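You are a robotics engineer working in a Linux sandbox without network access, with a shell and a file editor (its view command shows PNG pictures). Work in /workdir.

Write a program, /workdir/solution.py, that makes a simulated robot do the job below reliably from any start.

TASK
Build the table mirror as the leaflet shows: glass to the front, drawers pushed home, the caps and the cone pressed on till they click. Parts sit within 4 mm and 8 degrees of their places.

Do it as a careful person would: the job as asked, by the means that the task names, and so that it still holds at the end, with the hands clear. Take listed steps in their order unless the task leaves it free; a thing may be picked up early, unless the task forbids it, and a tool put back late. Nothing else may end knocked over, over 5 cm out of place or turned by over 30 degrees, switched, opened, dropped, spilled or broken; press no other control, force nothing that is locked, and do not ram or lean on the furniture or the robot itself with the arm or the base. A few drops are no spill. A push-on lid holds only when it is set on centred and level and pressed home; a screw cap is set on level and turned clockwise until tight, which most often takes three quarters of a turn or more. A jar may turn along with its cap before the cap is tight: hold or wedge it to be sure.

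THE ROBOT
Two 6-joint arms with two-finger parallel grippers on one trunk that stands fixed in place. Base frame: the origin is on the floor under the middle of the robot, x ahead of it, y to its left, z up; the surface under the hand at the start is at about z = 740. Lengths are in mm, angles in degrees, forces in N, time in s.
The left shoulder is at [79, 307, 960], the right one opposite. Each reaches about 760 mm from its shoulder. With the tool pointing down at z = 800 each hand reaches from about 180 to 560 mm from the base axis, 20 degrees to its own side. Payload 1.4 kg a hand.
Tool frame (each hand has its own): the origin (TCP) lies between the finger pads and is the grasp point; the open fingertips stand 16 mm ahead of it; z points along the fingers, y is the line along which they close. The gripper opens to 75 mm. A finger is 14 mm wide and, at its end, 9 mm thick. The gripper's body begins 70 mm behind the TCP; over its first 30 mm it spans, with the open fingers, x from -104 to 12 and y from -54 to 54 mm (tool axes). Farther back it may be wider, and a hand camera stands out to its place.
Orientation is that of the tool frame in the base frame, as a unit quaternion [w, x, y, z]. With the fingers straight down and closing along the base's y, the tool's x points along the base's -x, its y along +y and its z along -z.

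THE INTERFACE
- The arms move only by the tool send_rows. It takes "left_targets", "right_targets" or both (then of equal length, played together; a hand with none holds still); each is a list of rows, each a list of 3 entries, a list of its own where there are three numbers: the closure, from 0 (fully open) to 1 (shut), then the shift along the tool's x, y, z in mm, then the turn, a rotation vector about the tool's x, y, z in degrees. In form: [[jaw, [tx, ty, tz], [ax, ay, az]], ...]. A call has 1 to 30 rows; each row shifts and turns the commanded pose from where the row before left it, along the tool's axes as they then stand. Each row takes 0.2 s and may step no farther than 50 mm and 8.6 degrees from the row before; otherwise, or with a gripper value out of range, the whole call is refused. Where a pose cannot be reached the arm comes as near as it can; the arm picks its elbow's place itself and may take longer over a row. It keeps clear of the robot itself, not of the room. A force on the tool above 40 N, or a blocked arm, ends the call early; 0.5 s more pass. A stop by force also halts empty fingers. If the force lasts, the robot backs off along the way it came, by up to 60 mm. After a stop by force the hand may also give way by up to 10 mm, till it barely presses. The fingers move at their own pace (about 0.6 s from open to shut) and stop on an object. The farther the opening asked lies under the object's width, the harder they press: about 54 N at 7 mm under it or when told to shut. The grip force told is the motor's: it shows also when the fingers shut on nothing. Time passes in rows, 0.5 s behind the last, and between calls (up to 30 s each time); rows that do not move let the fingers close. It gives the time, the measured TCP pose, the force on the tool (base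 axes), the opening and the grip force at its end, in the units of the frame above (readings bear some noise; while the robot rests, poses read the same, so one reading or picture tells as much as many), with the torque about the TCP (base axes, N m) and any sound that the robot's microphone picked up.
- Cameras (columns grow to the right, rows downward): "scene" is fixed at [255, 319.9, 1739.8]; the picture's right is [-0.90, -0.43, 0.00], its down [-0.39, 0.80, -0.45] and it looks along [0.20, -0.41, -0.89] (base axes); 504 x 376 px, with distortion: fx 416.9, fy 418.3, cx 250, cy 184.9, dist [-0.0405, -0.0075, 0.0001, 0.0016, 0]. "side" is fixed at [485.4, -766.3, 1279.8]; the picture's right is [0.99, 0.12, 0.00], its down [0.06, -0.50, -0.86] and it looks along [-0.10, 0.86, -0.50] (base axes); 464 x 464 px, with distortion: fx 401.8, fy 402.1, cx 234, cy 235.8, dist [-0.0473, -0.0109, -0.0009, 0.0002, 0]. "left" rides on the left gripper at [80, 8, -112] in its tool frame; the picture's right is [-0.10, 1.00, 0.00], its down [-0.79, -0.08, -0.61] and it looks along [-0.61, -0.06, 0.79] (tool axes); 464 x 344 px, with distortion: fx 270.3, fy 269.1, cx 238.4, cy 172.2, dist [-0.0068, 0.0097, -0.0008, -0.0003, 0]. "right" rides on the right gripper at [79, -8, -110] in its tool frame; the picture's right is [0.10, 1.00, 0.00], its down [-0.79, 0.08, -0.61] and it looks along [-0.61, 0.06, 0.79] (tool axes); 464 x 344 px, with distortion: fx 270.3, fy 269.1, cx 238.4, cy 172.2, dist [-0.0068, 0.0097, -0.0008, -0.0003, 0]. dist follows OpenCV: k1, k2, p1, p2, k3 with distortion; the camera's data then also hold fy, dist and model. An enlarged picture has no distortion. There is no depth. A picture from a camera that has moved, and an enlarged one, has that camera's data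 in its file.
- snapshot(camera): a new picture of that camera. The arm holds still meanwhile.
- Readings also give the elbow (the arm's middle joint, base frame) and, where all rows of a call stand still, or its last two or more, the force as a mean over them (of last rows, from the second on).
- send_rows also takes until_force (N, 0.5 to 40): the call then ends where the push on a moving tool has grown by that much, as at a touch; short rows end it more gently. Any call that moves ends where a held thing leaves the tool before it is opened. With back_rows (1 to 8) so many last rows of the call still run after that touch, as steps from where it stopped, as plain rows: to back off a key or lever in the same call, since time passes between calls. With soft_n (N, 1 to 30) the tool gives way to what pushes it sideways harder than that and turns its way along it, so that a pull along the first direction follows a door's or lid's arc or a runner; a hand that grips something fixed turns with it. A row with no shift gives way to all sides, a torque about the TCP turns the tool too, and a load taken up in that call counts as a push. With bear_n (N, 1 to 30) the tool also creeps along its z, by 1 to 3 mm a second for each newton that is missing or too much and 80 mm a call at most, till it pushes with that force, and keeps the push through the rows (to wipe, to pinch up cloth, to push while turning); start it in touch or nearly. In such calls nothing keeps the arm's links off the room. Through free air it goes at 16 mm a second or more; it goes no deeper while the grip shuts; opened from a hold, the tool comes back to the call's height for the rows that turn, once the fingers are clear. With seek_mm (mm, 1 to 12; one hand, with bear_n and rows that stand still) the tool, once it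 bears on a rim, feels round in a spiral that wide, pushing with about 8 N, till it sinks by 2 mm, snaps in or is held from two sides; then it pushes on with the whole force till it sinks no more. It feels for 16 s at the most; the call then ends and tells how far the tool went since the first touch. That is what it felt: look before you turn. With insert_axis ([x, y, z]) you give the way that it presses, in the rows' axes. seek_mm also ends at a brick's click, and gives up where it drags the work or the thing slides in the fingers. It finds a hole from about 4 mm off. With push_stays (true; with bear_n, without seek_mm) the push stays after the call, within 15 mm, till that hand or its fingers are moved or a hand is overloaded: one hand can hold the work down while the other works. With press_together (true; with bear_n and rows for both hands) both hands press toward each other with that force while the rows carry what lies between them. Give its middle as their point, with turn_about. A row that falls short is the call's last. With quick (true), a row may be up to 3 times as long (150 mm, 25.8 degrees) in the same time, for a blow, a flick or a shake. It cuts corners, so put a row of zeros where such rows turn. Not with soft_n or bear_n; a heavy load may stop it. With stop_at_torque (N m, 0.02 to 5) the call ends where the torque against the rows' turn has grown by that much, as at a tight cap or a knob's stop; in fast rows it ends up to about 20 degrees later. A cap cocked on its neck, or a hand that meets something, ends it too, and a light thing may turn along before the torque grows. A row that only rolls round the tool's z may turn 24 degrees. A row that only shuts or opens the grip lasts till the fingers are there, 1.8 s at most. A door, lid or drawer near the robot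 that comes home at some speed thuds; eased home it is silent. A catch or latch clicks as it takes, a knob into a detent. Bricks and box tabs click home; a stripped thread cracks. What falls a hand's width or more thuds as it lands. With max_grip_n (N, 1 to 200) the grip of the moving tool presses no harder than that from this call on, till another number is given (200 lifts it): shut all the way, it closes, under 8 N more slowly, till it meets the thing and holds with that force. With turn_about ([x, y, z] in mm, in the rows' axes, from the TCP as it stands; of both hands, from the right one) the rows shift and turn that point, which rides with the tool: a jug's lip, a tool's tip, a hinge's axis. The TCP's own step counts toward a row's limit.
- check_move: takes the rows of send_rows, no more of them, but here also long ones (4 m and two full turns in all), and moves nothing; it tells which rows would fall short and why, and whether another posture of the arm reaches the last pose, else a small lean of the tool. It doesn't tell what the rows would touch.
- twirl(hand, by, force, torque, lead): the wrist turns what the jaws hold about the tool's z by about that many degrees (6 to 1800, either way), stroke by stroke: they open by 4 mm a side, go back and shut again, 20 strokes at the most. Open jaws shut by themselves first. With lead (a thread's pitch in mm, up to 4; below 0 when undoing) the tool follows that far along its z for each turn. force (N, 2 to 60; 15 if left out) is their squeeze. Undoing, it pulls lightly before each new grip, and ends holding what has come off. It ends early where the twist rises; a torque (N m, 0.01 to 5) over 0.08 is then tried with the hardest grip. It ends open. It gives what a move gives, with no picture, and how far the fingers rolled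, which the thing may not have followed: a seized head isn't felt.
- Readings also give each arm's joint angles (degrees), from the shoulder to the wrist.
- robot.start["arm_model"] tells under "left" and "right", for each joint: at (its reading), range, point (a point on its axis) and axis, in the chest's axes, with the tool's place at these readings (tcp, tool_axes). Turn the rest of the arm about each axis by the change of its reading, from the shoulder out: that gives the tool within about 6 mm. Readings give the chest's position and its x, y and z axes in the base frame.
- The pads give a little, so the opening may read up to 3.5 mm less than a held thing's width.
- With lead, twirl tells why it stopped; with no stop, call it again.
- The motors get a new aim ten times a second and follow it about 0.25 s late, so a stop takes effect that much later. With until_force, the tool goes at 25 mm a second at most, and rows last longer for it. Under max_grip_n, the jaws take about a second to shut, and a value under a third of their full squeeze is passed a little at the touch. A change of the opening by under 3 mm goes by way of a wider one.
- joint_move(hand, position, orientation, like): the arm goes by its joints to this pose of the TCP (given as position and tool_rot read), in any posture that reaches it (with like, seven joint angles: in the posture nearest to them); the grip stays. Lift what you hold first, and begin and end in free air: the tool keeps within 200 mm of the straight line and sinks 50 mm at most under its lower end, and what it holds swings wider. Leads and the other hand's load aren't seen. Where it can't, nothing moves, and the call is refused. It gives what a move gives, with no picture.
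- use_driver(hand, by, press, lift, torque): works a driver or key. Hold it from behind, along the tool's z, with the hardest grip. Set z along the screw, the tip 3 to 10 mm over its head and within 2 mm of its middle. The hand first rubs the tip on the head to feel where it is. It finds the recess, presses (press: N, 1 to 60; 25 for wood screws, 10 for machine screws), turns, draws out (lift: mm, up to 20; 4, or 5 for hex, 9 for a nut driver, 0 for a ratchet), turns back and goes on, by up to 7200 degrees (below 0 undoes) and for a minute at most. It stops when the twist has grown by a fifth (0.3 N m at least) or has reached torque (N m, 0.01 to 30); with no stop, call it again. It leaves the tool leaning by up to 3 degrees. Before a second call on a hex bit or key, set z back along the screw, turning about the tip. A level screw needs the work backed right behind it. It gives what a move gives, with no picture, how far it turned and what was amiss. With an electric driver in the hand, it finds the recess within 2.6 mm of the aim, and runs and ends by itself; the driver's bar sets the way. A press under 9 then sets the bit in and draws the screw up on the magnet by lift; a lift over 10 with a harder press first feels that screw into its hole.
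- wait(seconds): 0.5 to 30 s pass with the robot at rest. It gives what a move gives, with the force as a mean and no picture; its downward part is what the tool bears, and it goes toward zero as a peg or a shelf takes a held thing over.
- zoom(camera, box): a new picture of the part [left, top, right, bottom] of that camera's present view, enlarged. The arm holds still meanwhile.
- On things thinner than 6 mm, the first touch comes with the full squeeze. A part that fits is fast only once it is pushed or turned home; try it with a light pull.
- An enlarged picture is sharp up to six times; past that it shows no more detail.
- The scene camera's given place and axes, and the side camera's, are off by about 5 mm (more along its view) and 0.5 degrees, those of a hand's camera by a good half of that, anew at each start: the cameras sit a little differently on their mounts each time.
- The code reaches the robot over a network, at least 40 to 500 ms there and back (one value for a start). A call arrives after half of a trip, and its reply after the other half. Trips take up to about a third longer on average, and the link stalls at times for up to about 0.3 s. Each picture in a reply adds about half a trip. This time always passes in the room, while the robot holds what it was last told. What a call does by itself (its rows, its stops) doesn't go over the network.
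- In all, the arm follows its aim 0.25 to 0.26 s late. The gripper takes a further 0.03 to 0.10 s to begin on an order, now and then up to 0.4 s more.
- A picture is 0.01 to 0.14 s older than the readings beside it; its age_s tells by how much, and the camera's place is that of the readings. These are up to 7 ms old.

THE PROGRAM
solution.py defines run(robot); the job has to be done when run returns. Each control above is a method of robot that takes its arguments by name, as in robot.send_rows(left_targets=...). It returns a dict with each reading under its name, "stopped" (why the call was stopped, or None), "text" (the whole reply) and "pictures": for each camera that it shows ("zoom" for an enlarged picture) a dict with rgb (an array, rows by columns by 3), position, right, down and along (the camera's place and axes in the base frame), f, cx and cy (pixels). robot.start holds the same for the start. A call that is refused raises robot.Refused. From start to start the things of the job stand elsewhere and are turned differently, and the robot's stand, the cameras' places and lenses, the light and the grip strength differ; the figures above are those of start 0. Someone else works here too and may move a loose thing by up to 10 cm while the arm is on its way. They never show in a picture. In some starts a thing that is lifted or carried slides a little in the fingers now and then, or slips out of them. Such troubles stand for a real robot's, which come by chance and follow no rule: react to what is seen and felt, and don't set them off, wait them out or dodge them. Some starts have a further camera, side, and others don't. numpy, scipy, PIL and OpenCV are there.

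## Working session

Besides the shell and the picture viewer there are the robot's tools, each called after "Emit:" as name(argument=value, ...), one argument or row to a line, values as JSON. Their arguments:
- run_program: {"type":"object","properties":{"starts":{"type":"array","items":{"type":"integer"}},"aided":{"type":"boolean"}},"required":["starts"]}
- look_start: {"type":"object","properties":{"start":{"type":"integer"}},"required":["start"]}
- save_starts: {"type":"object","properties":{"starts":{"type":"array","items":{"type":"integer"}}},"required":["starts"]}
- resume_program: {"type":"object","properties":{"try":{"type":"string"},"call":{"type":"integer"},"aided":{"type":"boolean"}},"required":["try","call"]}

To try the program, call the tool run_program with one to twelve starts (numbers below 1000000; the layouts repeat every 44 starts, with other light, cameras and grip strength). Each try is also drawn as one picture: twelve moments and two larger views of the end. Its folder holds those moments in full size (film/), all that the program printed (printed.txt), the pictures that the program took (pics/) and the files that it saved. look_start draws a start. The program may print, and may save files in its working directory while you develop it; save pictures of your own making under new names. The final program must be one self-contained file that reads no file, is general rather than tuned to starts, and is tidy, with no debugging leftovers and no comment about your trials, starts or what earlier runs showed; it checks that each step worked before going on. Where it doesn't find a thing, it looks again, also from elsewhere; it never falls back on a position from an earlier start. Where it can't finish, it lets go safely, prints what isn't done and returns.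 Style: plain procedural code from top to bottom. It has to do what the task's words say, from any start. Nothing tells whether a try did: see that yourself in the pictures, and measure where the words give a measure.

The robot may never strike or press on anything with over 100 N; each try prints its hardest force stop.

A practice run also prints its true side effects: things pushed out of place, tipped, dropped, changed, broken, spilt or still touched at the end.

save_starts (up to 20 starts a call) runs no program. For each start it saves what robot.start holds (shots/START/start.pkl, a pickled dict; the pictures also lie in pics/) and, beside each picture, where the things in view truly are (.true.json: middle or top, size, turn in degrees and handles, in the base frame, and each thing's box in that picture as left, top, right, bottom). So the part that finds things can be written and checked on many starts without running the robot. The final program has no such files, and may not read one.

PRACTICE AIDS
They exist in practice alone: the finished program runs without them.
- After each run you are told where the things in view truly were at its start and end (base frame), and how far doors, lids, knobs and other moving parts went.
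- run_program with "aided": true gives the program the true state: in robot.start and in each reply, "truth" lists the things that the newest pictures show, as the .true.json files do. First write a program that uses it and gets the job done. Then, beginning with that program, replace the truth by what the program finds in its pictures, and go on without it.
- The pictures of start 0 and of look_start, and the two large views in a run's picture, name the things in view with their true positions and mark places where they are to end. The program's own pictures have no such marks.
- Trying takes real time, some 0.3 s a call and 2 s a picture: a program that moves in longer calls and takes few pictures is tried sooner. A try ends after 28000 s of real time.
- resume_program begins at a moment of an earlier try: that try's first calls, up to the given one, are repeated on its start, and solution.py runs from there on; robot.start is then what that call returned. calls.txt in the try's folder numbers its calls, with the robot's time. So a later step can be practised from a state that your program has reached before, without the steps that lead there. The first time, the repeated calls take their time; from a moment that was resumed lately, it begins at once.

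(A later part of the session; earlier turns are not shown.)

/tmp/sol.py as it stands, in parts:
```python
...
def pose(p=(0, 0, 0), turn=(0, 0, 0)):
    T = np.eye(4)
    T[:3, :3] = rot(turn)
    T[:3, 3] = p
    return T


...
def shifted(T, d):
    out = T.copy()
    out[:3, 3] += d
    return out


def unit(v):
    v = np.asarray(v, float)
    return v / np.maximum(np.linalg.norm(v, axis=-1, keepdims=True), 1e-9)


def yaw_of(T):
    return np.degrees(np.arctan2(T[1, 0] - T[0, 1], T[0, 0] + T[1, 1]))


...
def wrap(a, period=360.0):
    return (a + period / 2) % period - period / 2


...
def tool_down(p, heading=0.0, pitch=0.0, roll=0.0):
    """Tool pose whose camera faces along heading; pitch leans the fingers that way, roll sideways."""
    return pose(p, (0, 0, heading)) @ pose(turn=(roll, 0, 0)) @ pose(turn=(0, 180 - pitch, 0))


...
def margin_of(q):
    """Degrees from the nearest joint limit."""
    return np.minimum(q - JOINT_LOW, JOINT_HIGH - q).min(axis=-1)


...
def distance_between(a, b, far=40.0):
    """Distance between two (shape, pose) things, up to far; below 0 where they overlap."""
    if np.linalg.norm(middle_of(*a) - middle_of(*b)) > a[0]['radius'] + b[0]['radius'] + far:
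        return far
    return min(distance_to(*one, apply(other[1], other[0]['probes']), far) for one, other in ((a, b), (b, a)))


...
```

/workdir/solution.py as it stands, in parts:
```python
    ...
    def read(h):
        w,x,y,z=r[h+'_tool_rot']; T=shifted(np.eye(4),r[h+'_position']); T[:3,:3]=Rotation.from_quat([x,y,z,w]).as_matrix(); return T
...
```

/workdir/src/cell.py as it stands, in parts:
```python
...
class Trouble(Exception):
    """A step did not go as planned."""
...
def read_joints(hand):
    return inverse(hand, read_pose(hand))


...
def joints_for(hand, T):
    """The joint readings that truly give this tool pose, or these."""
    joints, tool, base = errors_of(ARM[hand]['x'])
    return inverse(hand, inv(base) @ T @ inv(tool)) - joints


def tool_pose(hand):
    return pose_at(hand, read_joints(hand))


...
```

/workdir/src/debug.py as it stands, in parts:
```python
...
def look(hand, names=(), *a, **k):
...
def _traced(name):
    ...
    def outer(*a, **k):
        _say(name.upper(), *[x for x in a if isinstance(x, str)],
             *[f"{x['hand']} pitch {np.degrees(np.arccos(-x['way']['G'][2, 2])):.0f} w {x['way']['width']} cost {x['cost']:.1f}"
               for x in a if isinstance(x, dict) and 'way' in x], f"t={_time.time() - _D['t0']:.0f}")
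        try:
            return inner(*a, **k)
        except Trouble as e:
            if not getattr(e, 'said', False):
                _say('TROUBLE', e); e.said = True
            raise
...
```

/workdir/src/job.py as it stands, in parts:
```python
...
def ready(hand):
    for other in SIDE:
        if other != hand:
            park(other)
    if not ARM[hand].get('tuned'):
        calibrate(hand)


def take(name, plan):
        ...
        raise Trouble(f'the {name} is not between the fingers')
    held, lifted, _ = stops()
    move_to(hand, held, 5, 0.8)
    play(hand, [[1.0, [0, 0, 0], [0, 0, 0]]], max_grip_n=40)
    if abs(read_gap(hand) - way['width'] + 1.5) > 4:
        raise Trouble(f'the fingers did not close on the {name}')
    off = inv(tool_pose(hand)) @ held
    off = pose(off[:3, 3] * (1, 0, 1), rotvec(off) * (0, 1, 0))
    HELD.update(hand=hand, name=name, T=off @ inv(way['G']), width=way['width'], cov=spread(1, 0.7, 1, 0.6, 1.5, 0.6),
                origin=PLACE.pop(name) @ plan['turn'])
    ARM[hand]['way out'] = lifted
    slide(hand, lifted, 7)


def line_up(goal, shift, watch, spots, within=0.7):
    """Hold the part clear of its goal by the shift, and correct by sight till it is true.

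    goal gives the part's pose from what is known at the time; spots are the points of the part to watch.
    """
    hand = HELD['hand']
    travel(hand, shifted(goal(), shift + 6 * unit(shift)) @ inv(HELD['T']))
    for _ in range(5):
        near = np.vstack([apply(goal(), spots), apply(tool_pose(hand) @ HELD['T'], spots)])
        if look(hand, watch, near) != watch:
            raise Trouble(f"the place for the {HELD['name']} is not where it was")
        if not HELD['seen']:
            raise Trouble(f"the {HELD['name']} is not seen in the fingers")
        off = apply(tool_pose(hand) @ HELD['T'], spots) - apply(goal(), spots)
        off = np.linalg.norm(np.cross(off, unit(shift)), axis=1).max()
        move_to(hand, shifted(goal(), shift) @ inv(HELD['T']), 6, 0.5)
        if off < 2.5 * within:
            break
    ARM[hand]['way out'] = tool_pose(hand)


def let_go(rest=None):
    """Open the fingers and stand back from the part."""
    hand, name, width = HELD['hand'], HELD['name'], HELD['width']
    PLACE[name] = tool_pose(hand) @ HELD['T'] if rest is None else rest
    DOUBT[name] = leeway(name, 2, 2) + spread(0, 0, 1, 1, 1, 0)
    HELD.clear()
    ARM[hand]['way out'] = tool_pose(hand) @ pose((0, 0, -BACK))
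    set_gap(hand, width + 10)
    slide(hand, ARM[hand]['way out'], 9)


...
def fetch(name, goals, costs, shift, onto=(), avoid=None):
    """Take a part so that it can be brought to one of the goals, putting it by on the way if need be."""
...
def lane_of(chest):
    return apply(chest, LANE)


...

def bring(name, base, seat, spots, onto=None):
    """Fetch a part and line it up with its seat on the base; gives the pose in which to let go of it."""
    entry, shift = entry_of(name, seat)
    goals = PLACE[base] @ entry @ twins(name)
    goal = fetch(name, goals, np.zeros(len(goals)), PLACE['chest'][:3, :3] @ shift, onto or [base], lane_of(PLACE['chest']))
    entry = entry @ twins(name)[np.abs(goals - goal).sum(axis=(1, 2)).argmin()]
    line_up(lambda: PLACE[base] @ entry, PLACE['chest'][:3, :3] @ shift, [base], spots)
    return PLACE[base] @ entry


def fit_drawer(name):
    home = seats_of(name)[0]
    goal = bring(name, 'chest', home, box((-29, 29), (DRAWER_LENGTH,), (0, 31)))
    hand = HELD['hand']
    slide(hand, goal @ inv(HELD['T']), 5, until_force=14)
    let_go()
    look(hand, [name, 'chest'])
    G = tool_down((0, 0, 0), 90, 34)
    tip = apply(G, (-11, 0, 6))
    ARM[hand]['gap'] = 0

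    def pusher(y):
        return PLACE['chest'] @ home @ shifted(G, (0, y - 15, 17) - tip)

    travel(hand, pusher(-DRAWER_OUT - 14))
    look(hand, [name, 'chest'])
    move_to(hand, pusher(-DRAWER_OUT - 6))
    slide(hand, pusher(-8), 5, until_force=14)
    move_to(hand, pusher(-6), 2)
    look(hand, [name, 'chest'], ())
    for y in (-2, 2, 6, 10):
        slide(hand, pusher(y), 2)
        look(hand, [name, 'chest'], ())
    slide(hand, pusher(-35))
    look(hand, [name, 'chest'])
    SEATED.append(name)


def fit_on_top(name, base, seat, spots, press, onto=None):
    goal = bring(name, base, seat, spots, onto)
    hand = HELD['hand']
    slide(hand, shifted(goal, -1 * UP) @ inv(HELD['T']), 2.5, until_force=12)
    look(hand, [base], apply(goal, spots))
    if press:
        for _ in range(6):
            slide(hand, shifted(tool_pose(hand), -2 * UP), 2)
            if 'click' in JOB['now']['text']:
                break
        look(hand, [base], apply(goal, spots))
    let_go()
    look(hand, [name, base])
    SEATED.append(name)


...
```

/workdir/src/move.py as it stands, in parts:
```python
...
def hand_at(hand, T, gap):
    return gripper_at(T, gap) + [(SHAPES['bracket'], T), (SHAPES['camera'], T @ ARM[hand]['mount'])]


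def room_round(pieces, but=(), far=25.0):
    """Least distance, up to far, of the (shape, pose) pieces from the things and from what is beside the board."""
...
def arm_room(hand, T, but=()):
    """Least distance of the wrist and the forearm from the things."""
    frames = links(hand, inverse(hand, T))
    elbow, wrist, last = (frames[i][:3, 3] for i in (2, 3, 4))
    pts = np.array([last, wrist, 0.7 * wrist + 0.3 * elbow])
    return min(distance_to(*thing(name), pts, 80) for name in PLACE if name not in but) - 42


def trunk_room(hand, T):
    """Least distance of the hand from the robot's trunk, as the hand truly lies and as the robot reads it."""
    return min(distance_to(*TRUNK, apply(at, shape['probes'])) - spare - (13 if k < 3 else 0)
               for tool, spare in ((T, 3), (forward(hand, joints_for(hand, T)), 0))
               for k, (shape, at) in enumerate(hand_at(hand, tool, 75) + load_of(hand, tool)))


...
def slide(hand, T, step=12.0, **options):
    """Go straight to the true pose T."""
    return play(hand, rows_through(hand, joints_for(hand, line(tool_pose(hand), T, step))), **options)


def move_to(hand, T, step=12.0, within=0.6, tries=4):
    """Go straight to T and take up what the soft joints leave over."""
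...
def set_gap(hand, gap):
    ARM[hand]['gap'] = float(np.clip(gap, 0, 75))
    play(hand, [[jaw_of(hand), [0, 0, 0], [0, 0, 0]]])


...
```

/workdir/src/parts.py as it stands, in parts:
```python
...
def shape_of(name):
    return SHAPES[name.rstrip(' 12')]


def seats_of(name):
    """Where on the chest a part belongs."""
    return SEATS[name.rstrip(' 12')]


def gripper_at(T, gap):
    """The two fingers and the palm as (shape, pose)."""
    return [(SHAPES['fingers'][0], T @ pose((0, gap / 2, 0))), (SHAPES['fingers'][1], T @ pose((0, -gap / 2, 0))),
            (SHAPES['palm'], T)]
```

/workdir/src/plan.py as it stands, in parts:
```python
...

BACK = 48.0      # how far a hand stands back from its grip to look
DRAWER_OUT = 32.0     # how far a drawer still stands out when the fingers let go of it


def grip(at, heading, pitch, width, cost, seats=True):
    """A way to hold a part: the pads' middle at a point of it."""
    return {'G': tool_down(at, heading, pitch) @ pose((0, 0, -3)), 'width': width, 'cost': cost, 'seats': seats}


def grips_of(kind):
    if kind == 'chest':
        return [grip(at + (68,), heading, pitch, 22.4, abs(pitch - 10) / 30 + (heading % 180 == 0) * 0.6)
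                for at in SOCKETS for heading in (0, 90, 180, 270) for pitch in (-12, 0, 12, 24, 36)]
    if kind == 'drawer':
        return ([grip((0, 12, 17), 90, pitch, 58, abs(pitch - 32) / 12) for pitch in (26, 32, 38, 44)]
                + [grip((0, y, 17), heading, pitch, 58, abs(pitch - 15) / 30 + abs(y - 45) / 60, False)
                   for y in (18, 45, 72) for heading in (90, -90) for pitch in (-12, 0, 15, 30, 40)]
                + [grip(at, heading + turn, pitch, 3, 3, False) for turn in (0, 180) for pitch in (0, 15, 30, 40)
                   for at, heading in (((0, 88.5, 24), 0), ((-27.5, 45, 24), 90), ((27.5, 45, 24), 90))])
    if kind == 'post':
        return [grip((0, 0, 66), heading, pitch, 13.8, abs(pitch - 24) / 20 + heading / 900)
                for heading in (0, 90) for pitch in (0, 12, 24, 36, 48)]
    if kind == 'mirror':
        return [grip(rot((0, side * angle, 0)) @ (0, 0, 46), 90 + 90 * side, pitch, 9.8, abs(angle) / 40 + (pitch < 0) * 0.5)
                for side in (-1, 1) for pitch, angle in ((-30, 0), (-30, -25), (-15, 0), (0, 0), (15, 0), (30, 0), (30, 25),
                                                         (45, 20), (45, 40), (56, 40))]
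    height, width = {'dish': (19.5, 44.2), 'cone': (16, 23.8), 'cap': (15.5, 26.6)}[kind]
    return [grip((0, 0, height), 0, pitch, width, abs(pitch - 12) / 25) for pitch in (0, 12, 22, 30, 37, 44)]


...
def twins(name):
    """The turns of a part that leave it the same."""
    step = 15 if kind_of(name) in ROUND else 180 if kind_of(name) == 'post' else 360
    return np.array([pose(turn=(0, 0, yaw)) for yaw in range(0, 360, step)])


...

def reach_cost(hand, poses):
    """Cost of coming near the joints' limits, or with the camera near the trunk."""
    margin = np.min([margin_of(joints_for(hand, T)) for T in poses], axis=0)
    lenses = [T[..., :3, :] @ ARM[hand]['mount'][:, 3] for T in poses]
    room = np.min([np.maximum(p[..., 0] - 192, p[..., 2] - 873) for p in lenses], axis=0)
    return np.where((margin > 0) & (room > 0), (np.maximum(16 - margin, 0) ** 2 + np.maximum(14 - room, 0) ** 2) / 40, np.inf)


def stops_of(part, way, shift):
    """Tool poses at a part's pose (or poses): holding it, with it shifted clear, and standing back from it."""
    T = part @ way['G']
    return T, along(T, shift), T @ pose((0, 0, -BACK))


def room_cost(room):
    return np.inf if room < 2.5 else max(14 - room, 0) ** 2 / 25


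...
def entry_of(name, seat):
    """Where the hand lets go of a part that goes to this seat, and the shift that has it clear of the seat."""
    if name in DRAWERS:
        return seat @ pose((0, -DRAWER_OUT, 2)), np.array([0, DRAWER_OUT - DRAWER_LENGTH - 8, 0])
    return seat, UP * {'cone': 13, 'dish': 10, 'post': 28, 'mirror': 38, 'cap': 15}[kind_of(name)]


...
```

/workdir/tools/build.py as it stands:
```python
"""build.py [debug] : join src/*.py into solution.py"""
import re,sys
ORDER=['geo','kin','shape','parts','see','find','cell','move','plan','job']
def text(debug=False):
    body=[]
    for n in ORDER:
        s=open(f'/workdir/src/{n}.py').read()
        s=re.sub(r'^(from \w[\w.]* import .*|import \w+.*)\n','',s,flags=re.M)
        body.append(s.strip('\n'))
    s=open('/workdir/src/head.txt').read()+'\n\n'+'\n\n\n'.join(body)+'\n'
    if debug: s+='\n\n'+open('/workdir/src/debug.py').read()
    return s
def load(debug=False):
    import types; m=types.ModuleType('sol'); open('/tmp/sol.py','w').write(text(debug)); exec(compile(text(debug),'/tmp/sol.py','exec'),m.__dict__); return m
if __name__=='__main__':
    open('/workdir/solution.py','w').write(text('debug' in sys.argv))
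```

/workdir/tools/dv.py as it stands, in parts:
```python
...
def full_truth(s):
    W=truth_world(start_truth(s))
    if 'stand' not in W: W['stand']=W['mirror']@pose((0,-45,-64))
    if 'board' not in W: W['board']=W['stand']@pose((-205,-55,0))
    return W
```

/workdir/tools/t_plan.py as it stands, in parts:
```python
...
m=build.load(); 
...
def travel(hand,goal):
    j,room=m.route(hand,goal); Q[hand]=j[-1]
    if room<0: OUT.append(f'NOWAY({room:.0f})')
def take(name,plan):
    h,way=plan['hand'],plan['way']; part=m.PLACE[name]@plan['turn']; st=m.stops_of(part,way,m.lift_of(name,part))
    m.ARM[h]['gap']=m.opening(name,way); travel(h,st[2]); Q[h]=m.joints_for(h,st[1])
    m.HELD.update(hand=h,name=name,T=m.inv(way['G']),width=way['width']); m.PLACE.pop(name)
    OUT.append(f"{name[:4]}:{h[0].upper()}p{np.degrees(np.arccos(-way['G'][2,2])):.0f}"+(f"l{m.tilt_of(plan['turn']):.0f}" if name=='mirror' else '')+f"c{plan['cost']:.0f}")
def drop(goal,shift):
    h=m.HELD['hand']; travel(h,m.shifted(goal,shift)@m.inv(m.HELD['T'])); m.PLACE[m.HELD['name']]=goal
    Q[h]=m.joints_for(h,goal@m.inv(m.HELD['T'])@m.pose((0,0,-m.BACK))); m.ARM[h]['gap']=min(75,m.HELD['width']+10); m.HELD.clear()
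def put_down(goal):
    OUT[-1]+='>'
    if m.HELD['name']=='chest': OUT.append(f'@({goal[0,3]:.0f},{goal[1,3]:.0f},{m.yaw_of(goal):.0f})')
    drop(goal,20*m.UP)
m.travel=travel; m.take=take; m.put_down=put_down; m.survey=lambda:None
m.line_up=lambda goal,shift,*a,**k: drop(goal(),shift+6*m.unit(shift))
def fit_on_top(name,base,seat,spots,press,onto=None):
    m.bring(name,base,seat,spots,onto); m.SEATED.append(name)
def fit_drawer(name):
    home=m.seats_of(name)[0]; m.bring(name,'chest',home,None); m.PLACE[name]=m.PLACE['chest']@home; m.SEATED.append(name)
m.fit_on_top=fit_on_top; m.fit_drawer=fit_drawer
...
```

```bash
cd /workdir && python3 - <<'E'
s=open('src/plan.py').read()
s=s.replace('''BACK = 48.0      # how far a hand stands back from its grip to look
DRAWER_OUT = 32.0     # how far a drawer still stands out when the fingers let go of it
''','''DRAWER_OUT = 36.0     # how far a drawer still stands out when the fingers let go of it
''')
s=s.replace('''def grip(at, heading, pitch, width, cost, seats=True):
    """A way to hold a part: the pads' middle at a point of it."""
    return {'G': tool_down(at, heading, pitch) @ pose((0, 0, -3)), 'width': width, 'cost': cost, 'seats': seats}
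''','''def grip(at, heading, pitch, width, cost, seats=True, back=48):
    """A way to hold a part, with the pads' middle at a point of it; the hand stands back so far to look."""
    return {'G': tool_down(at, heading, pitch) @ pose((0, 0, -3)), 'pitch': pitch, 'width': width, 'cost': cost,
            'seats': seats, 'back': pose((0, 0, -back))}
''')
s=s.replace('''[grip((0, 12, 17), 90, pitch, 58, abs(pitch - 32) / 12) for pitch in (26, 32, 38, 44)]''',
'''[grip((0, 4 + pitch / 4, 17), 90, pitch, 58, abs(pitch - 30) / 20, back=76 - pitch / 3) for pitch in range(-6, 45, 6)]''')
s=s.replace("T @ pose((0, 0, -BACK))","T @ way['back']")
open('src/plan.py','w').write(s)

s=open('src/job.py').read()
s=s.replace("width=way['width'], cov","width=way['width'], way=way, cov")
s=s.replace("""    hand, name, width = HELD['hand'], HELD['name'], HELD['width']
""","""    hand, name, way = HELD['hand'], HELD['name'], HELD['way']
""").replace("tool_pose(hand) @ pose((0, 0, -BACK))\n    set_gap(hand, width + 10)","tool_pose(hand) @ way['back']\n    set_gap(hand, way['width'] + 10)")
s=s.replace('''def line_up(goal, shift, watch, spots, within=0.7):''','''def line_up(goal, shift, watch, spots, within=0.7):''')
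a=s.index("def bring"); b=s.index("def fit_on_top")
s=s[:a]+'''def bring(name, base, seat, spots, onto=None):
    """Fetch a part and line it up with its seat on the base; gives the pose in which to let go of it."""
    entry, shift = entry_of(name, seat)
    goals = PLACE[base] @ entry @ twins(name)
    goal = fetch(name, goals, np.zeros(len(goals)), PLACE['chest'][:3, :3] @ shift, onto or [base], lane_of(PLACE['chest']))
    entry = entry @ twins(name)[np.abs(goals - goal).sum(axis=(1, 2)).argmin()]
    hand, way = HELD['hand'], HELD['way']
    if name in DRAWERS and way['pitch'] < 20:
        line_up(lambda: PLACE[base] @ entry, (goal @ way['G'])[:3, :3] @ way['back'][:3, 3], [base], spots, 3)
        start = shifted(PLACE[base] @ entry, PLACE[base][:3, :3] @ shift) @ inv(HELD['T'])
        travel(hand, start)
        move_to(hand, start, 6, 0.5)
        ARM[hand]['way out'] = start
    else:
        line_up(lambda: PLACE[base] @ entry, PLACE['chest'][:3, :3] @ shift, [base], spots)
    return PLACE[base] @ entry


def plan_push(name):
    """The best hand, and its pose in the drawer's frame, for pushing on the drawer's knob with shut fingers."""
    home, options = PLACE['chest'] @ seats_of(name)[0], []
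    for aside, pitch in ((0, 30), (0, 40), (0, 8), (-45, 25), (45, 25), (-90, 20), (90, 20), (-90, 0), (90, 0)):
        G = tool_down((0, -40, 17), 90 + aside, pitch) @ pose((0, 0, -9))
        for _ in range(4):
            G = shifted(G, (0, min(distance_between(finger, (shape_of(name), np.eye(4))) for finger in gripper_at(G, 0)[:2]), 0))
        stops = [home @ shifted(G, (0, y, z)) for y, z in ((3, 0), (-DRAWER_OUT - 14, 0), (-DRAWER_OUT - 14, 25))]
        for hand in SIDE:
            room = min(min(room_round(hand_at(hand, T, 0)[2:]), trunk_room(hand, T), arm_room(hand, T),
                           room_round(hand_at(hand, T, 0)[:2], ['chest', name])) for T in stops)
            change = np.abs(joints_for(hand, stops[1]) - read_joints(hand)).max()
            options.append((reach_cost(hand, stops) + room_cost(room) + change / 50 + (pitch == 8), hand, G))
    cost, hand, G = min(options, key=lambda option: option[0])
    if np.isinf(cost):
        raise Trouble(f'the {name} cannot be reached to push it home')
    return hand, G


def fit_drawer(name):
    home = seats_of(name)[0]
    goal = bring(name, 'chest', home, box((-29, 29), (DRAWER_LENGTH,), (0, 31)))
    hand = HELD['hand']
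    slide(hand, goal @ inv(HELD['T']), 5, until_force=14)
    let_go()
    look(hand, [name, 'chest'])
    hand, G = plan_push(name)
    ready(hand)
    ARM[hand]['gap'] = 0

    def pusher(y):
        return PLACE['chest'] @ home @ shifted(G, (0, y, 0))

    travel(hand, pusher(-DRAWER_OUT - 14))
    look(hand, [name, 'chest'])
    move_to(hand, pusher(-DRAWER_OUT - 6))
    slide(hand, pusher(-8), 5, until_force=14)
    move_to(hand, pusher(-6), 2)
    look(hand, [name, 'chest'], ())
    for y in (-2, 2, 6, 10):
        slide(hand, pusher(y), 2)
        look(hand, [name, 'chest'], ())
    slide(hand, pusher(-35))
    look(hand, [name, 'chest'])
    SEATED.append(name)


'''+s[b:]
open('src/job.py','w').write(s)
s=open('tools/t_plan.py').read()
s=s.replace("@m.pose((0,0,-m.BACK)))","@m.HELD['way']['back'])").replace("width=way['width'])","width=way['width'],way=way)")
s=s.replace("m.line_up=lambda goal,shift,*a,**k: drop(goal(),shift+6*m.unit(shift))","m.line_up=lambda goal,shift,*a,**k: travel(m.HELD['hand'],m.shifted(goal(),shift+6*m.unit(shift))@m.inv(m.HELD['T']))\nm.move_to=lambda *a,**k:None")
s=s.replace("travel(h,m.shifted(goal,shift)@m.inv(m.HELD['T'])); m.PLACE","m.PLACE").replace("    drop(goal,20*m.UP)","    m.line_up(lambda:goal,14*m.UP); drop(goal)").replace("def drop(goal,shift)","def drop(goal)")
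s=s.replace("m.bring(name,base,seat,spots,onto);","drop(m.bring(name,base,seat,spots,onto));")
s=s.replace("m.bring(name,'chest',home,None); m.PLACE[name]","drop(m.bring(name,'chest',home,None)); h,G=m.plan_push(name); OUT[-1]+=f'/{h[0]}{m.wrap(m.yaw_of(G@m.pose(turn=(0,180,0)))-90):.0f}'; m.ready(h); m.ARM[h]['gap']=0; travel(h,m.PLACE['chest']@home@m.shifted(G,(0,-50,0))); m.PLACE[name]")
open('tools/t_plan.py','w').write(s)
s=open('src/debug.py').read()
s=s.replace("""pitch {np.degrees(np.arccos(-x['way']['G'][2, 2])):.0f}""","pitch {x['way']['pitch']}")
open('src/debug.py','w').write(s)
E
cat > tools/allplan.sh <<'E'
export OMP_NUM_THREADS=1; cd /workdir; (python3 tools/t_plan.py 0 1 2 3 4 5 6 7 8 9 > /tmp/p1.txt 2>&1 &  python3 tools/t_plan.py 10 11 12 13 14 15 16 17 18 19 > /tmp/p2.txt 2>&1; wait); cat /tmp/p1.txt /tmp/p2.txt
E
sh tools/allplan.sh
```

```text
0 dish:Lp12c1> ches:Rp12c5> @(448,-86,-129) purp:Lp30c0/l0 gree:Lp30c0/l0 pink:Lp18c2/l0 cone:Rp12c0 dish:Lp22c0 post:Rp24c0 post:Rp24c0 mirr:Rp30l9c2 cap :Rp37c1 cap :Rp12c0 11s
1 dish:Lp22c2> ches:Lp12c4> @(473,78,-95) pink:Lp30c0/l0 gree:Lp12c3/l0 purp:Lp6c3/l0 cone:Rp12c0 dish:Lp12c0 post:Lp24c0 post:Rp24c0 mirr:Rp45l0c0 cap :Lp30c1 cap :Lp30c1 12s
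2 ches:Lp24c5> @(430,-12,-123) pink:Lp30c0/l0 gree:Lp18c2/l0 purp:Lp6c3/l-45 cone:Rp12c0 dish:Lp44c2 post:Rp24c0 post:Rp24c0 mirr:Rp30l5c1 cap :Rp44c2 cap :Rp12c0 11s
3 dish:Rp12c1> ches:Lp24c6> @(354,-18,-92) pink:Lp6c2/l0 gree:Lp0c5/l0 purp:Lp0c5/l0 cone:Rp12c0 dish:Rp22c0 post:Rp24c0 post:Rp24c0 mirr:Rp30l0c0 cap :Lp12c0 cap :Rp12c0 11s
4 purp:Lp24c1/l0 gree:Lp18c1/l0 pink:Lp18c2/l0 cone:Rp12c0 dish:Lp30c1 post:Lp36c1 post:Rp24c0 mirr:Rp30l0c0 cap :Rp37c1 cap :Rp12c0 10s
5 dish:Lp12c1> pink:Lp6c2/l-45 gree:Lp0c5/l-45 purp:Lp0c5/l-45 cone:Rp12c0 dish:Lp12c0 post:Lp24c0 post:Rp24c0 mirr:Rp45l0c0 cap :Lp22c0 cap :Lp22c0 11s
6 ches:Lp12c3> @(496,41,-94) purp:Lp24c0/l0 gree:Lp24c0/l0 pink:Lp18c2/l0 cone:Rp12c0 dish:Lp12c0 post:Lp36c1 post:Rp24c0 mirr:Rp45l0c1 cap :Lp30c1 cap :Rp30c1 11s
7 ches:Lp24c4> @(333,36,-90) pink:Lp6c6/l0 purp:Lp6c6/l0 gree:Lp6c6/l0 cone:Rp12c0 dish:Lp12c0 post:Rp24c0 post:Rp24c0 mirr:Rp30l0c0 cap :Rp44c2 cap :Rp12c0 14s
8 ches:Rp12c5> @(461,-62,-109) purp:Lp12c1/l-45 gree:Lp18c1/l0 pink:Lp6c5/l-45 cone:Rp12c0 dish:Lp44c1 post:Rp24c0 post:Rp24c0 mirr:Rp30l5c1 cap :Rp30c1 cap :Rp12c0 13s
9 ches:Lp12c9> @(485,-1,-91) purp:Lp12c1/l0 gree:Lp12c1/l0 pink:Lp0c3> pink:Lp18c2/l0 cone:Rp12c0 dish:Lp12c0 post:Lp36c1 post:Rp24c0 mirr:Rp45l0c1 cap :Lp30c1 cap :Rp30c1 16s
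10 dish:Lp12c3> ches:Lp36c11> @(473,54,-90) purp:Lp30c0/l0 pink:Lp18c3/l0 gree:Lp15c3> gree:Lp18c2/l0 cone:Rp12c0 dish:Lp12c0 post:Lp48c1 post:Rp24c0 mirr:Rp45l5c1 cap :Lp22c1 cap :Lp30c1 14s
11 ches:Lp0c16> @(447,-18,-92) gree:Lp12c1/l-45 purp:Lp12c1/l-45 pink:Lp12c3/l-45 cone:Rp12c0 dish:Rp30c1 post:Rp36c1 post:Rp24c0 mirr:Rp30l12c4 cap :Rp44c2 cap :Rp22c0 11s
12 ches:Rp24c10> @(475,-96,-100) pink:Lp30c0/l0 purp:Rp18c2/r0 gree:Lp18c2/l0 cone:Rp12c0 dish:Lp22c0 post:Rp24c0 post:Rp24c0 mirr:Rp30l15c7 cap :Rp44c2 cap :Rp22c0 13s
13 ches:Rp12c10> @(289,21,-92) TROUBLE the purple drawer cannot be brought to its place 24s
14 ches:Rp24c12> @(452,-75,-119) purp:Lp12c1/l-45 gree:Lp30c0/l0 pink:Lp15c4> pink:Lp18c2/l0 cone:Rp12c0 dish:Lp37c1 post:Rp24c0 post:Rp24c0 mirr:Rp30l9c2 cap :Rp44c2 cap :Rp12c0 17s
15 ches:Lp12c4> @(472,86,-109) pink:Lp30c0/l0 purp:Lp18c2/l0 gree:Lp18c2/l0 cone:Rp12c0 dish:Lp12c0 post:Lp24c0 post:Rp24c0 mirr:Rp45l0c0 cap :Lp22c1 cap :Rp22c0 12s
16 ches:Rp12c6> @(373,51,-90) pink:Lp6c1/l0 purp:Lp15c10> purp:Lp0c6/l0 gree:Lp6c9/l-90 TROUBLE the cone cannot be brought to its place 9s
17 dish:Rp12c4> ches:Lp24c4> @(428,-48,-140) purp:Lp30c0/l0 gree:Lp30c0/l0 pink:Lp18c2/l0 cone:Rp12c0 dish:Rp12c0 post:Rp24c0 post:Rp24c0 mirr:Rp15l5c1 cap :Rp37c1 cap :Rp12c0 15s
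18 ches:Rp12c6> @(443,-100,-129) purp:Lp24c0/l0 gree:Lp30c0/l0 pink:Lp18c5/l0 cone:Rp12c0 dish:Rp30c2 post:Rp24c0 post:Rp24c0 mirr:Rp15l5c2 cap :Rp37c1 cap :Rp12c0 15s
19 ches:Rp12c10> @(301,4,-90) TROUBLE the purple drawer cannot be brought to its place 40s
```

```bash
cd /workdir && python3 - <<'E'
s=open('src/plan.py').read()
a=s.index("def reach_cost"); b=s.index("def stops_of")
s=s[:a]+'''def reach_cost(hand, poses):
    """Cost of coming near the joints' limits, or near the trunk with the camera or the gripper."""
    margin = np.min([margin_of(joints_for(hand, T)) for T in poses], axis=0)
    corners = np.array([ARM[hand]['mount'][:, 3], (0, -54, -67, 1), (0, 54, -67, 1), (0, 0, 0, 1)]).T
    room = np.min([np.maximum(T[..., 0, :] @ corners - 192, T[..., 2, :] @ corners - 873).min(axis=-1) for T in poses], axis=0)
    return np.where((margin > 0) & (room > 0), (np.maximum(16 - margin, 0) ** 2 + np.maximum(14 - room, 0) ** 2) / 40, np.inf)


'''+s[b:]
open('src/plan.py','w').write(s)
E
export OMP_NUM_THREADS=1; python3 tools/t_plan.py 13 19 & python3 tools/t_plan.py 16 7; wait; python3 - <<'E'
import sys; sys.path.insert(0,'/workdir/tools')
from dv import *
for s in (13,16,19,7): print(s,{k:(v[:2,3].round().tolist(),round(yaw_of(v))) for k,v in full_truth(s).items()})
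E
```

```text
16 ches:Rp12c8> @(373,87,-90) TROUBLE the purple drawer cannot be brought to its place 7s
13 ches:Rp12c11> @(385,30,-82) gree:Lp6c3/l-90 purp:Lp0c3/l0 pink:Lp15c4> pink:Lp6c3/l0 cone:Rp12c0 dish:Lp12c0 post:Lp24c0 post:Rp24c0 mirr:Rp30l0c0 cap :Lp12c0 cap :Lp22c0 21s
7 ches:Lp24c4> @(357,36,-90) pink:Lp6c1/l0 purp:Lp6c3/l0 gree:Lp6c3/l0 cone:Rp12c0 dish:Lp12c0 post:Rp24c0 post:Rp24c0 mirr:Rp30l0c0 cap :Lp12c0 cap :Rp12c0 16s
19 ches:Rp12c12> @(361,4,-90) purp:Lp0c3/l0 gree:Lp0c3/l0 pink:Lp30c5> pink:Lp6c3/l0 cone:Rp12c0 dish:Lp12c0 post:Rp24c0 post:Rp24c0 mirr:Rp30l0c0 cap :Lp12c0 cap :Rp12c0 24s
13 {'chest': ([347.0, 1.0], 7), 'green drawer': ([272.0, 282.0], -92), 'pink drawer': ([475.0, 318.0], 145), 'purple drawer': ([269.0, 192.0], -92), 'post 1': ([378.0, -141.0], -92), 'post 2': ([375.0, -221.0], -92), 'mirror': ([467.0, -184.0], -92), 'dish': ([531.0, 130.0], -111), 'cap 1': ([264.0, -114.0], -109), 'cap 2': ([277.0, -173.0], -92), 'cone': ([275.0, -233.0], -92), 'stand': ([422.0, -182.0], -92), 'board': ([373.0, 24.0], -92)}
16 {'chest': ([307.0, 34.0], 1), 'green drawer': ([204.0, 265.0], -90), 'pink drawer': ([352.0, 264.0], -90), 'purple drawer': ([249.0, 127.0], 19), 'post 1': ([322.0, -156.0], -90), 'post 2': ([322.0, -236.0], -90), 'mirror': ([412.0, -196.0], -90), 'dish': ([462.0, -41.0], -94), 'cap 1': ([222.0, -130.0], -90), 'cap 2': ([222.0, -190.0], -90), 'cone': ([222.0, -250.0], -90), 'board': ([313.0, 9.0], -90), 'stand': ([367.0, -196.0], -90)}
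19 {'chest': ([345.0, 7.0], 39), 'green drawer': ([276.0, 265.0], -90), 'pink drawer': ([516.0, 282.0], 99), 'purple drawer': ([276.0, 175.0], -90), 'post 1': ([395.0, -155.0], -90), 'post 2': ([395.0, -235.0], -90), 'mirror': ([485.0, -195.0], -90), 'dish': ([515.0, 186.0], -113), 'cap 1': ([295.0, -130.0], -90), 'cap 2': ([295.0, -190.0], -90), 'cone': ([309.0, -241.0], -55), 'board': ([385.0, 10.0], -90), 'stand': ([440.0, -195.0], -90)}
7 {'chest': ([546.0, 47.0], -98), 'green drawer': ([304.0, 296.0], -90), 'pink drawer': ([452.0, 297.0], -90), 'purple drawer': ([306.0, 206.0], -90), 'post 1': ([428.0, -123.0], -90), 'post 2': ([429.0, -203.0], -90), 'mirror': ([518.0, -162.0], -90), 'dish': ([442.0, 199.0], -138), 'cap 1': ([328.0, -99.0], -90), 'cap 2': ([322.0, -168.0], 88), 'cone': ([329.0, -219.0], -90), 'board': ([417.0, 42.0], -90), 'stand': ([473.0, -163.0], -90)}
```

```bash
cd /workdir && python3 - <<'E'
s=open('src/plan.py').read()
s=s.replace("""(0, -54, -67, 1), (0, 54, -67, 1), (0, 0, 0, 1)]).T
    room = np.min([np.maximum(T[..., 0, :] @ corners - 192, T[..., 2, :] @ corners - 873).min(axis=-1) for T in poses], axis=0)
""","""(12, -54, -67, 1), (12, 54, -67, 1), (12, 0, 0, 1)]).T
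    room = np.min([np.maximum(T[..., 0, :] @ corners - (192, 176, 176, 176), T[..., 2, :] @ corners - 873).min(axis=-1)
                   for T in poses], axis=0)
""")
s=s.replace("for pitch in (0, 12, 22, 30, 37, 44)]","for pitch in (-12, -5, 3, 12, 22, 30, 37, 44)]")
open('src/plan.py','w').write(s)
E
export OMP_NUM_THREADS=1; python3 tools/t_plan.py 13 19 3 & python3 tools/t_plan.py 16 7 5; wait; python3 tools/build.py debug
```

```text
13 ches:Rp12c11> @(385,30,-82) gree:Lp6c3/l-90 purp:Lp0c3/l0 pink:Lp15c4> pink:Lp6c3/l0 cone:Rp12c0 dish:Lp12c0 post:Lp24c0 post:Rp24c0 mirr:Rp30l0c0 cap :Lp12c0 cap :Lp22c0 27s
16 ches:Rp12c6> @(373,51,-90) pink:Lp6c1/l0 purp:Lp15c10> purp:Lp0c6/l0 gree:Lp6c9/l-90 cone:Rp12c4 dish:Lp30c3 post:Lp24c0 post:Rp24c0 mirr:Rp30l0c0 cap :Lp5c1 cap :Rp12c1 39s
19 ches:Rp12c12> @(361,4,-90) purp:Lp0c3/l0 gree:Lp0c3/l0 pink:Lp30c5> pink:Lp6c3/l0 cone:Rp12c0 dish:Lp12c0 post:Rp24c0 post:Rp24c0 mirr:Rp30l0c0 cap :Lp12c0 cap :Rp12c0 25s
7 ches:Lp24c4> @(357,36,-90) pink:Lp6c1/l0 purp:Lp6c3/l0 gree:Lp6c3/l0 cone:Rp12c0 dish:Lp12c0 post:Rp24c0 post:Rp24c0 mirr:Rp30l0c0 cap :Lp12c0 cap :Rp12c0 16s
3 dish:Rp12c1> ches:Lp24c6> @(354,-18,-92) pink:Lp6c2/l0 gree:Lp0c5/l0 purp:Lp0c5/l0 cone:Rp12c0 dish:Rp3c0 post:Rp24c0 post:Rp24c0 mirr:Rp30l0c0 cap :Lp12c0 cap :Rp12c0 18s
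5 dish:Lp12c1> pink:Lp6c2/l-45 gree:Lp0c5/l-45 purp:Lp0c5/l-45 cone:Rp12c0 dish:Lp12c0 post:Lp24c0 post:Rp24c0 mirr:Rp45l0c0 cap :Lp22c0 cap :Lp22c0 18s
```

Emit:
run_program(
  starts=[5,0],
  aided=true,
)

```text
start 5: the program ran to its end; ended at 170 s after 102 calls; force stops 1, the hardest at 50 N; side effects: none; picture: runs/012_start5/film.png
truly, at the start (base frame, mm): cream drawer chest middle [430.0, 37.0, 785.0], turned -91.0 degrees; green mini drawer middle [318.0, 284.0, 765.0], turned -91.0 degrees; pink mini drawer middle [465.0, 281.0, 765.0], turned -91.0 degrees; purple mini drawer middle [316.0, 194.0, 765.0], turned -91.0 degrees; gold mirror post middle [392.0, -138.0, 805.0], turned -91.0 degrees; gold mirror post middle [390.0, -218.0, 805.0], turned -91.0 degrees; round pink mirror middle [481.0, -179.0, 812.0], turned -91.0 degrees; blue earring dish middle [311.0, 86.0, 756.0], turned 53.0 degrees; white post cap middle [292.0, -111.0, 759.0], turned -91.0 degrees; white post cap middle [291.0, -171.0, 759.0], turned -91.0 degrees; yellow ring cone middle [273.0, -230.0, 773.0], turned 17.0 degrees; green felt board middle [385.0, 28.0, 744.0], turned -91.0 degrees; wooden parts stand middle [436.0, -179.0, 781.0], turned -91.0 degrees; table mirror leaflet middle [665.0, -53.0, 873.0], turned -92.0 degrees; folded lilac t-shirt middle [419.0, -484.0, 769.0], turned -89.0 degrees; folded lilac t-shirt middle [436.0, -479.0, 749.0], turned -91.0 degrees
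truly, at the end (base frame, mm): cream drawer chest middle [440.0, 35.0, 785.0], turned -94.0 degrees; green mini drawer middle [373.0, 102.0, 774.0], turned -90.0 degrees; pink mini drawer middle [465.0, 281.0, 765.0], turned -91.0 degrees; purple mini drawer middle [316.0, 194.0, 765.0], turned -91.0 degrees; gold mirror post middle [392.0, -138.0, 805.0], turned -91.0 degrees; gold mirror post middle [390.0, -218.0, 805.0], turned -91.0 degrees; round pink mirror middle [481.0, -179.0, 812.0], turned -91.0 degrees; blue earring dish middle [420.0, 210.0, 756.0], turned -53.0 degrees; white post cap middle [292.0, -111.0, 759.0], turned -91.0 degrees; white post cap middle [291.0, -171.0, 759.0], turned -91.0 degrees; yellow ring cone middle [273.0, -230.0, 773.0], turned 17.0 degrees; folded lilac t-shirt middle [419.0, -484.0, 769.0], turned -89.0 degrees; folded lilac t-shirt middle [436.0, -479.0, 749.0], turned -91.0 degrees; white washing basket middle [475.0, 490.0, 785.0], turned -180.0 degrees; wooden parts stand middle [436.0, -179.0, 781.0], turned -91.0 degrees; lilac t-shirt middle [497.0, 498.0, 788.0]
Trouble: the left arm was stopped: stopped in row 2 (left hand): the force on the tool passed its limit at 50 N (the readings are from after the stop); the commanded pose is now the measured one
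Trouble: the green drawer is not where it was
Trouble: the green drawer is not where it was
Trouble: the green drawer is not where it was

start 0: the program ran to its end; ended at 263 s after 150 calls; force stops 0; side effects: chest drawer green is still touched; picture: runs/012_start0/film.png
truly, at the start (base frame, mm): cream drawer chest middle [517.0, -57.0, 785.0], turned -89.0 degrees; green mini drawer middle [396.0, 186.0, 765.0], turned -89.0 degrees; pink mini drawer middle [543.0, 189.0, 765.0], turned -89.0 degrees; purple mini drawer middle [397.0, 96.0, 765.0], turned -89.0 degrees; gold mirror post middle [485.0, -232.0, 805.0], turned -89.0 degrees; gold mirror post middle [486.0, -312.0, 805.0], turned -89.0 degrees; round pink mirror middle [576.0, -271.0, 812.0], turned -89.0 degrees; blue earring dish middle [373.0, -65.0, 756.0], turned 11.0 degrees; white post cap middle [369.0, -204.0, 759.0], turned -6.0 degrees; white post cap middle [386.0, -269.0, 759.0], turned -89.0 degrees; yellow ring cone middle [387.0, -329.0, 773.0], turned -89.0 degrees; wooden parts stand middle [531.0, -272.0, 781.0], turned -89.0 degrees; white washing basket middle [575.0, 390.0, 785.0], turned 180.0 degrees; lilac t-shirt middle [598.0, 398.0, 788.0]; green felt board middle [472.0, -68.0, 744.0], turned -89.0 degrees; folded lilac t-shirt middle [519.0, -584.0, 769.0], turned -89.0 degrees
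truly, at the end (base frame, mm): cream drawer chest middle [455.0, -94.0, 785.0], turned -124.0 degrees; green mini drawer middle [396.0, 27.0, 781.0], turned -124.0 degrees; pink mini drawer middle [543.0, 189.0, 765.0], turned -89.0 degrees; purple mini drawer middle [409.0, -140.0, 777.0], turned -124.0 degrees; gold mirror post middle [485.0, -232.0, 805.0], turned -89.0 degrees; gold mirror post middle [486.0, -312.0, 805.0], turned -89.0 degrees; round pink mirror middle [576.0, -271.0, 812.0], turned -89.0 degrees; blue earring dish middle [499.0, 113.0, 756.0], turned -79.0 degrees; white post cap middle [369.0, -204.0, 759.0], turned -6.0 degrees; white post cap middle [386.0, -269.0, 759.0], turned -89.0 degrees; yellow ring cone middle [387.0, -329.0, 773.0], turned -89.0 degrees; green felt board middle [472.0, -68.0, 744.0], turned -89.0 degrees; wooden parts stand middle [531.0, -272.0, 781.0], turned -89.0 degrees; white washing basket middle [575.0, 390.0, 785.0], turned 180.0 degrees; lilac t-shirt middle [598.0, 398.0, 788.0]; table mirror leaflet middle [816.0, -9.0, 873.0], turned -93.0 degrees
Trouble: the chest is not where it was
Trouble: the place for the green drawer is not where it was
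```

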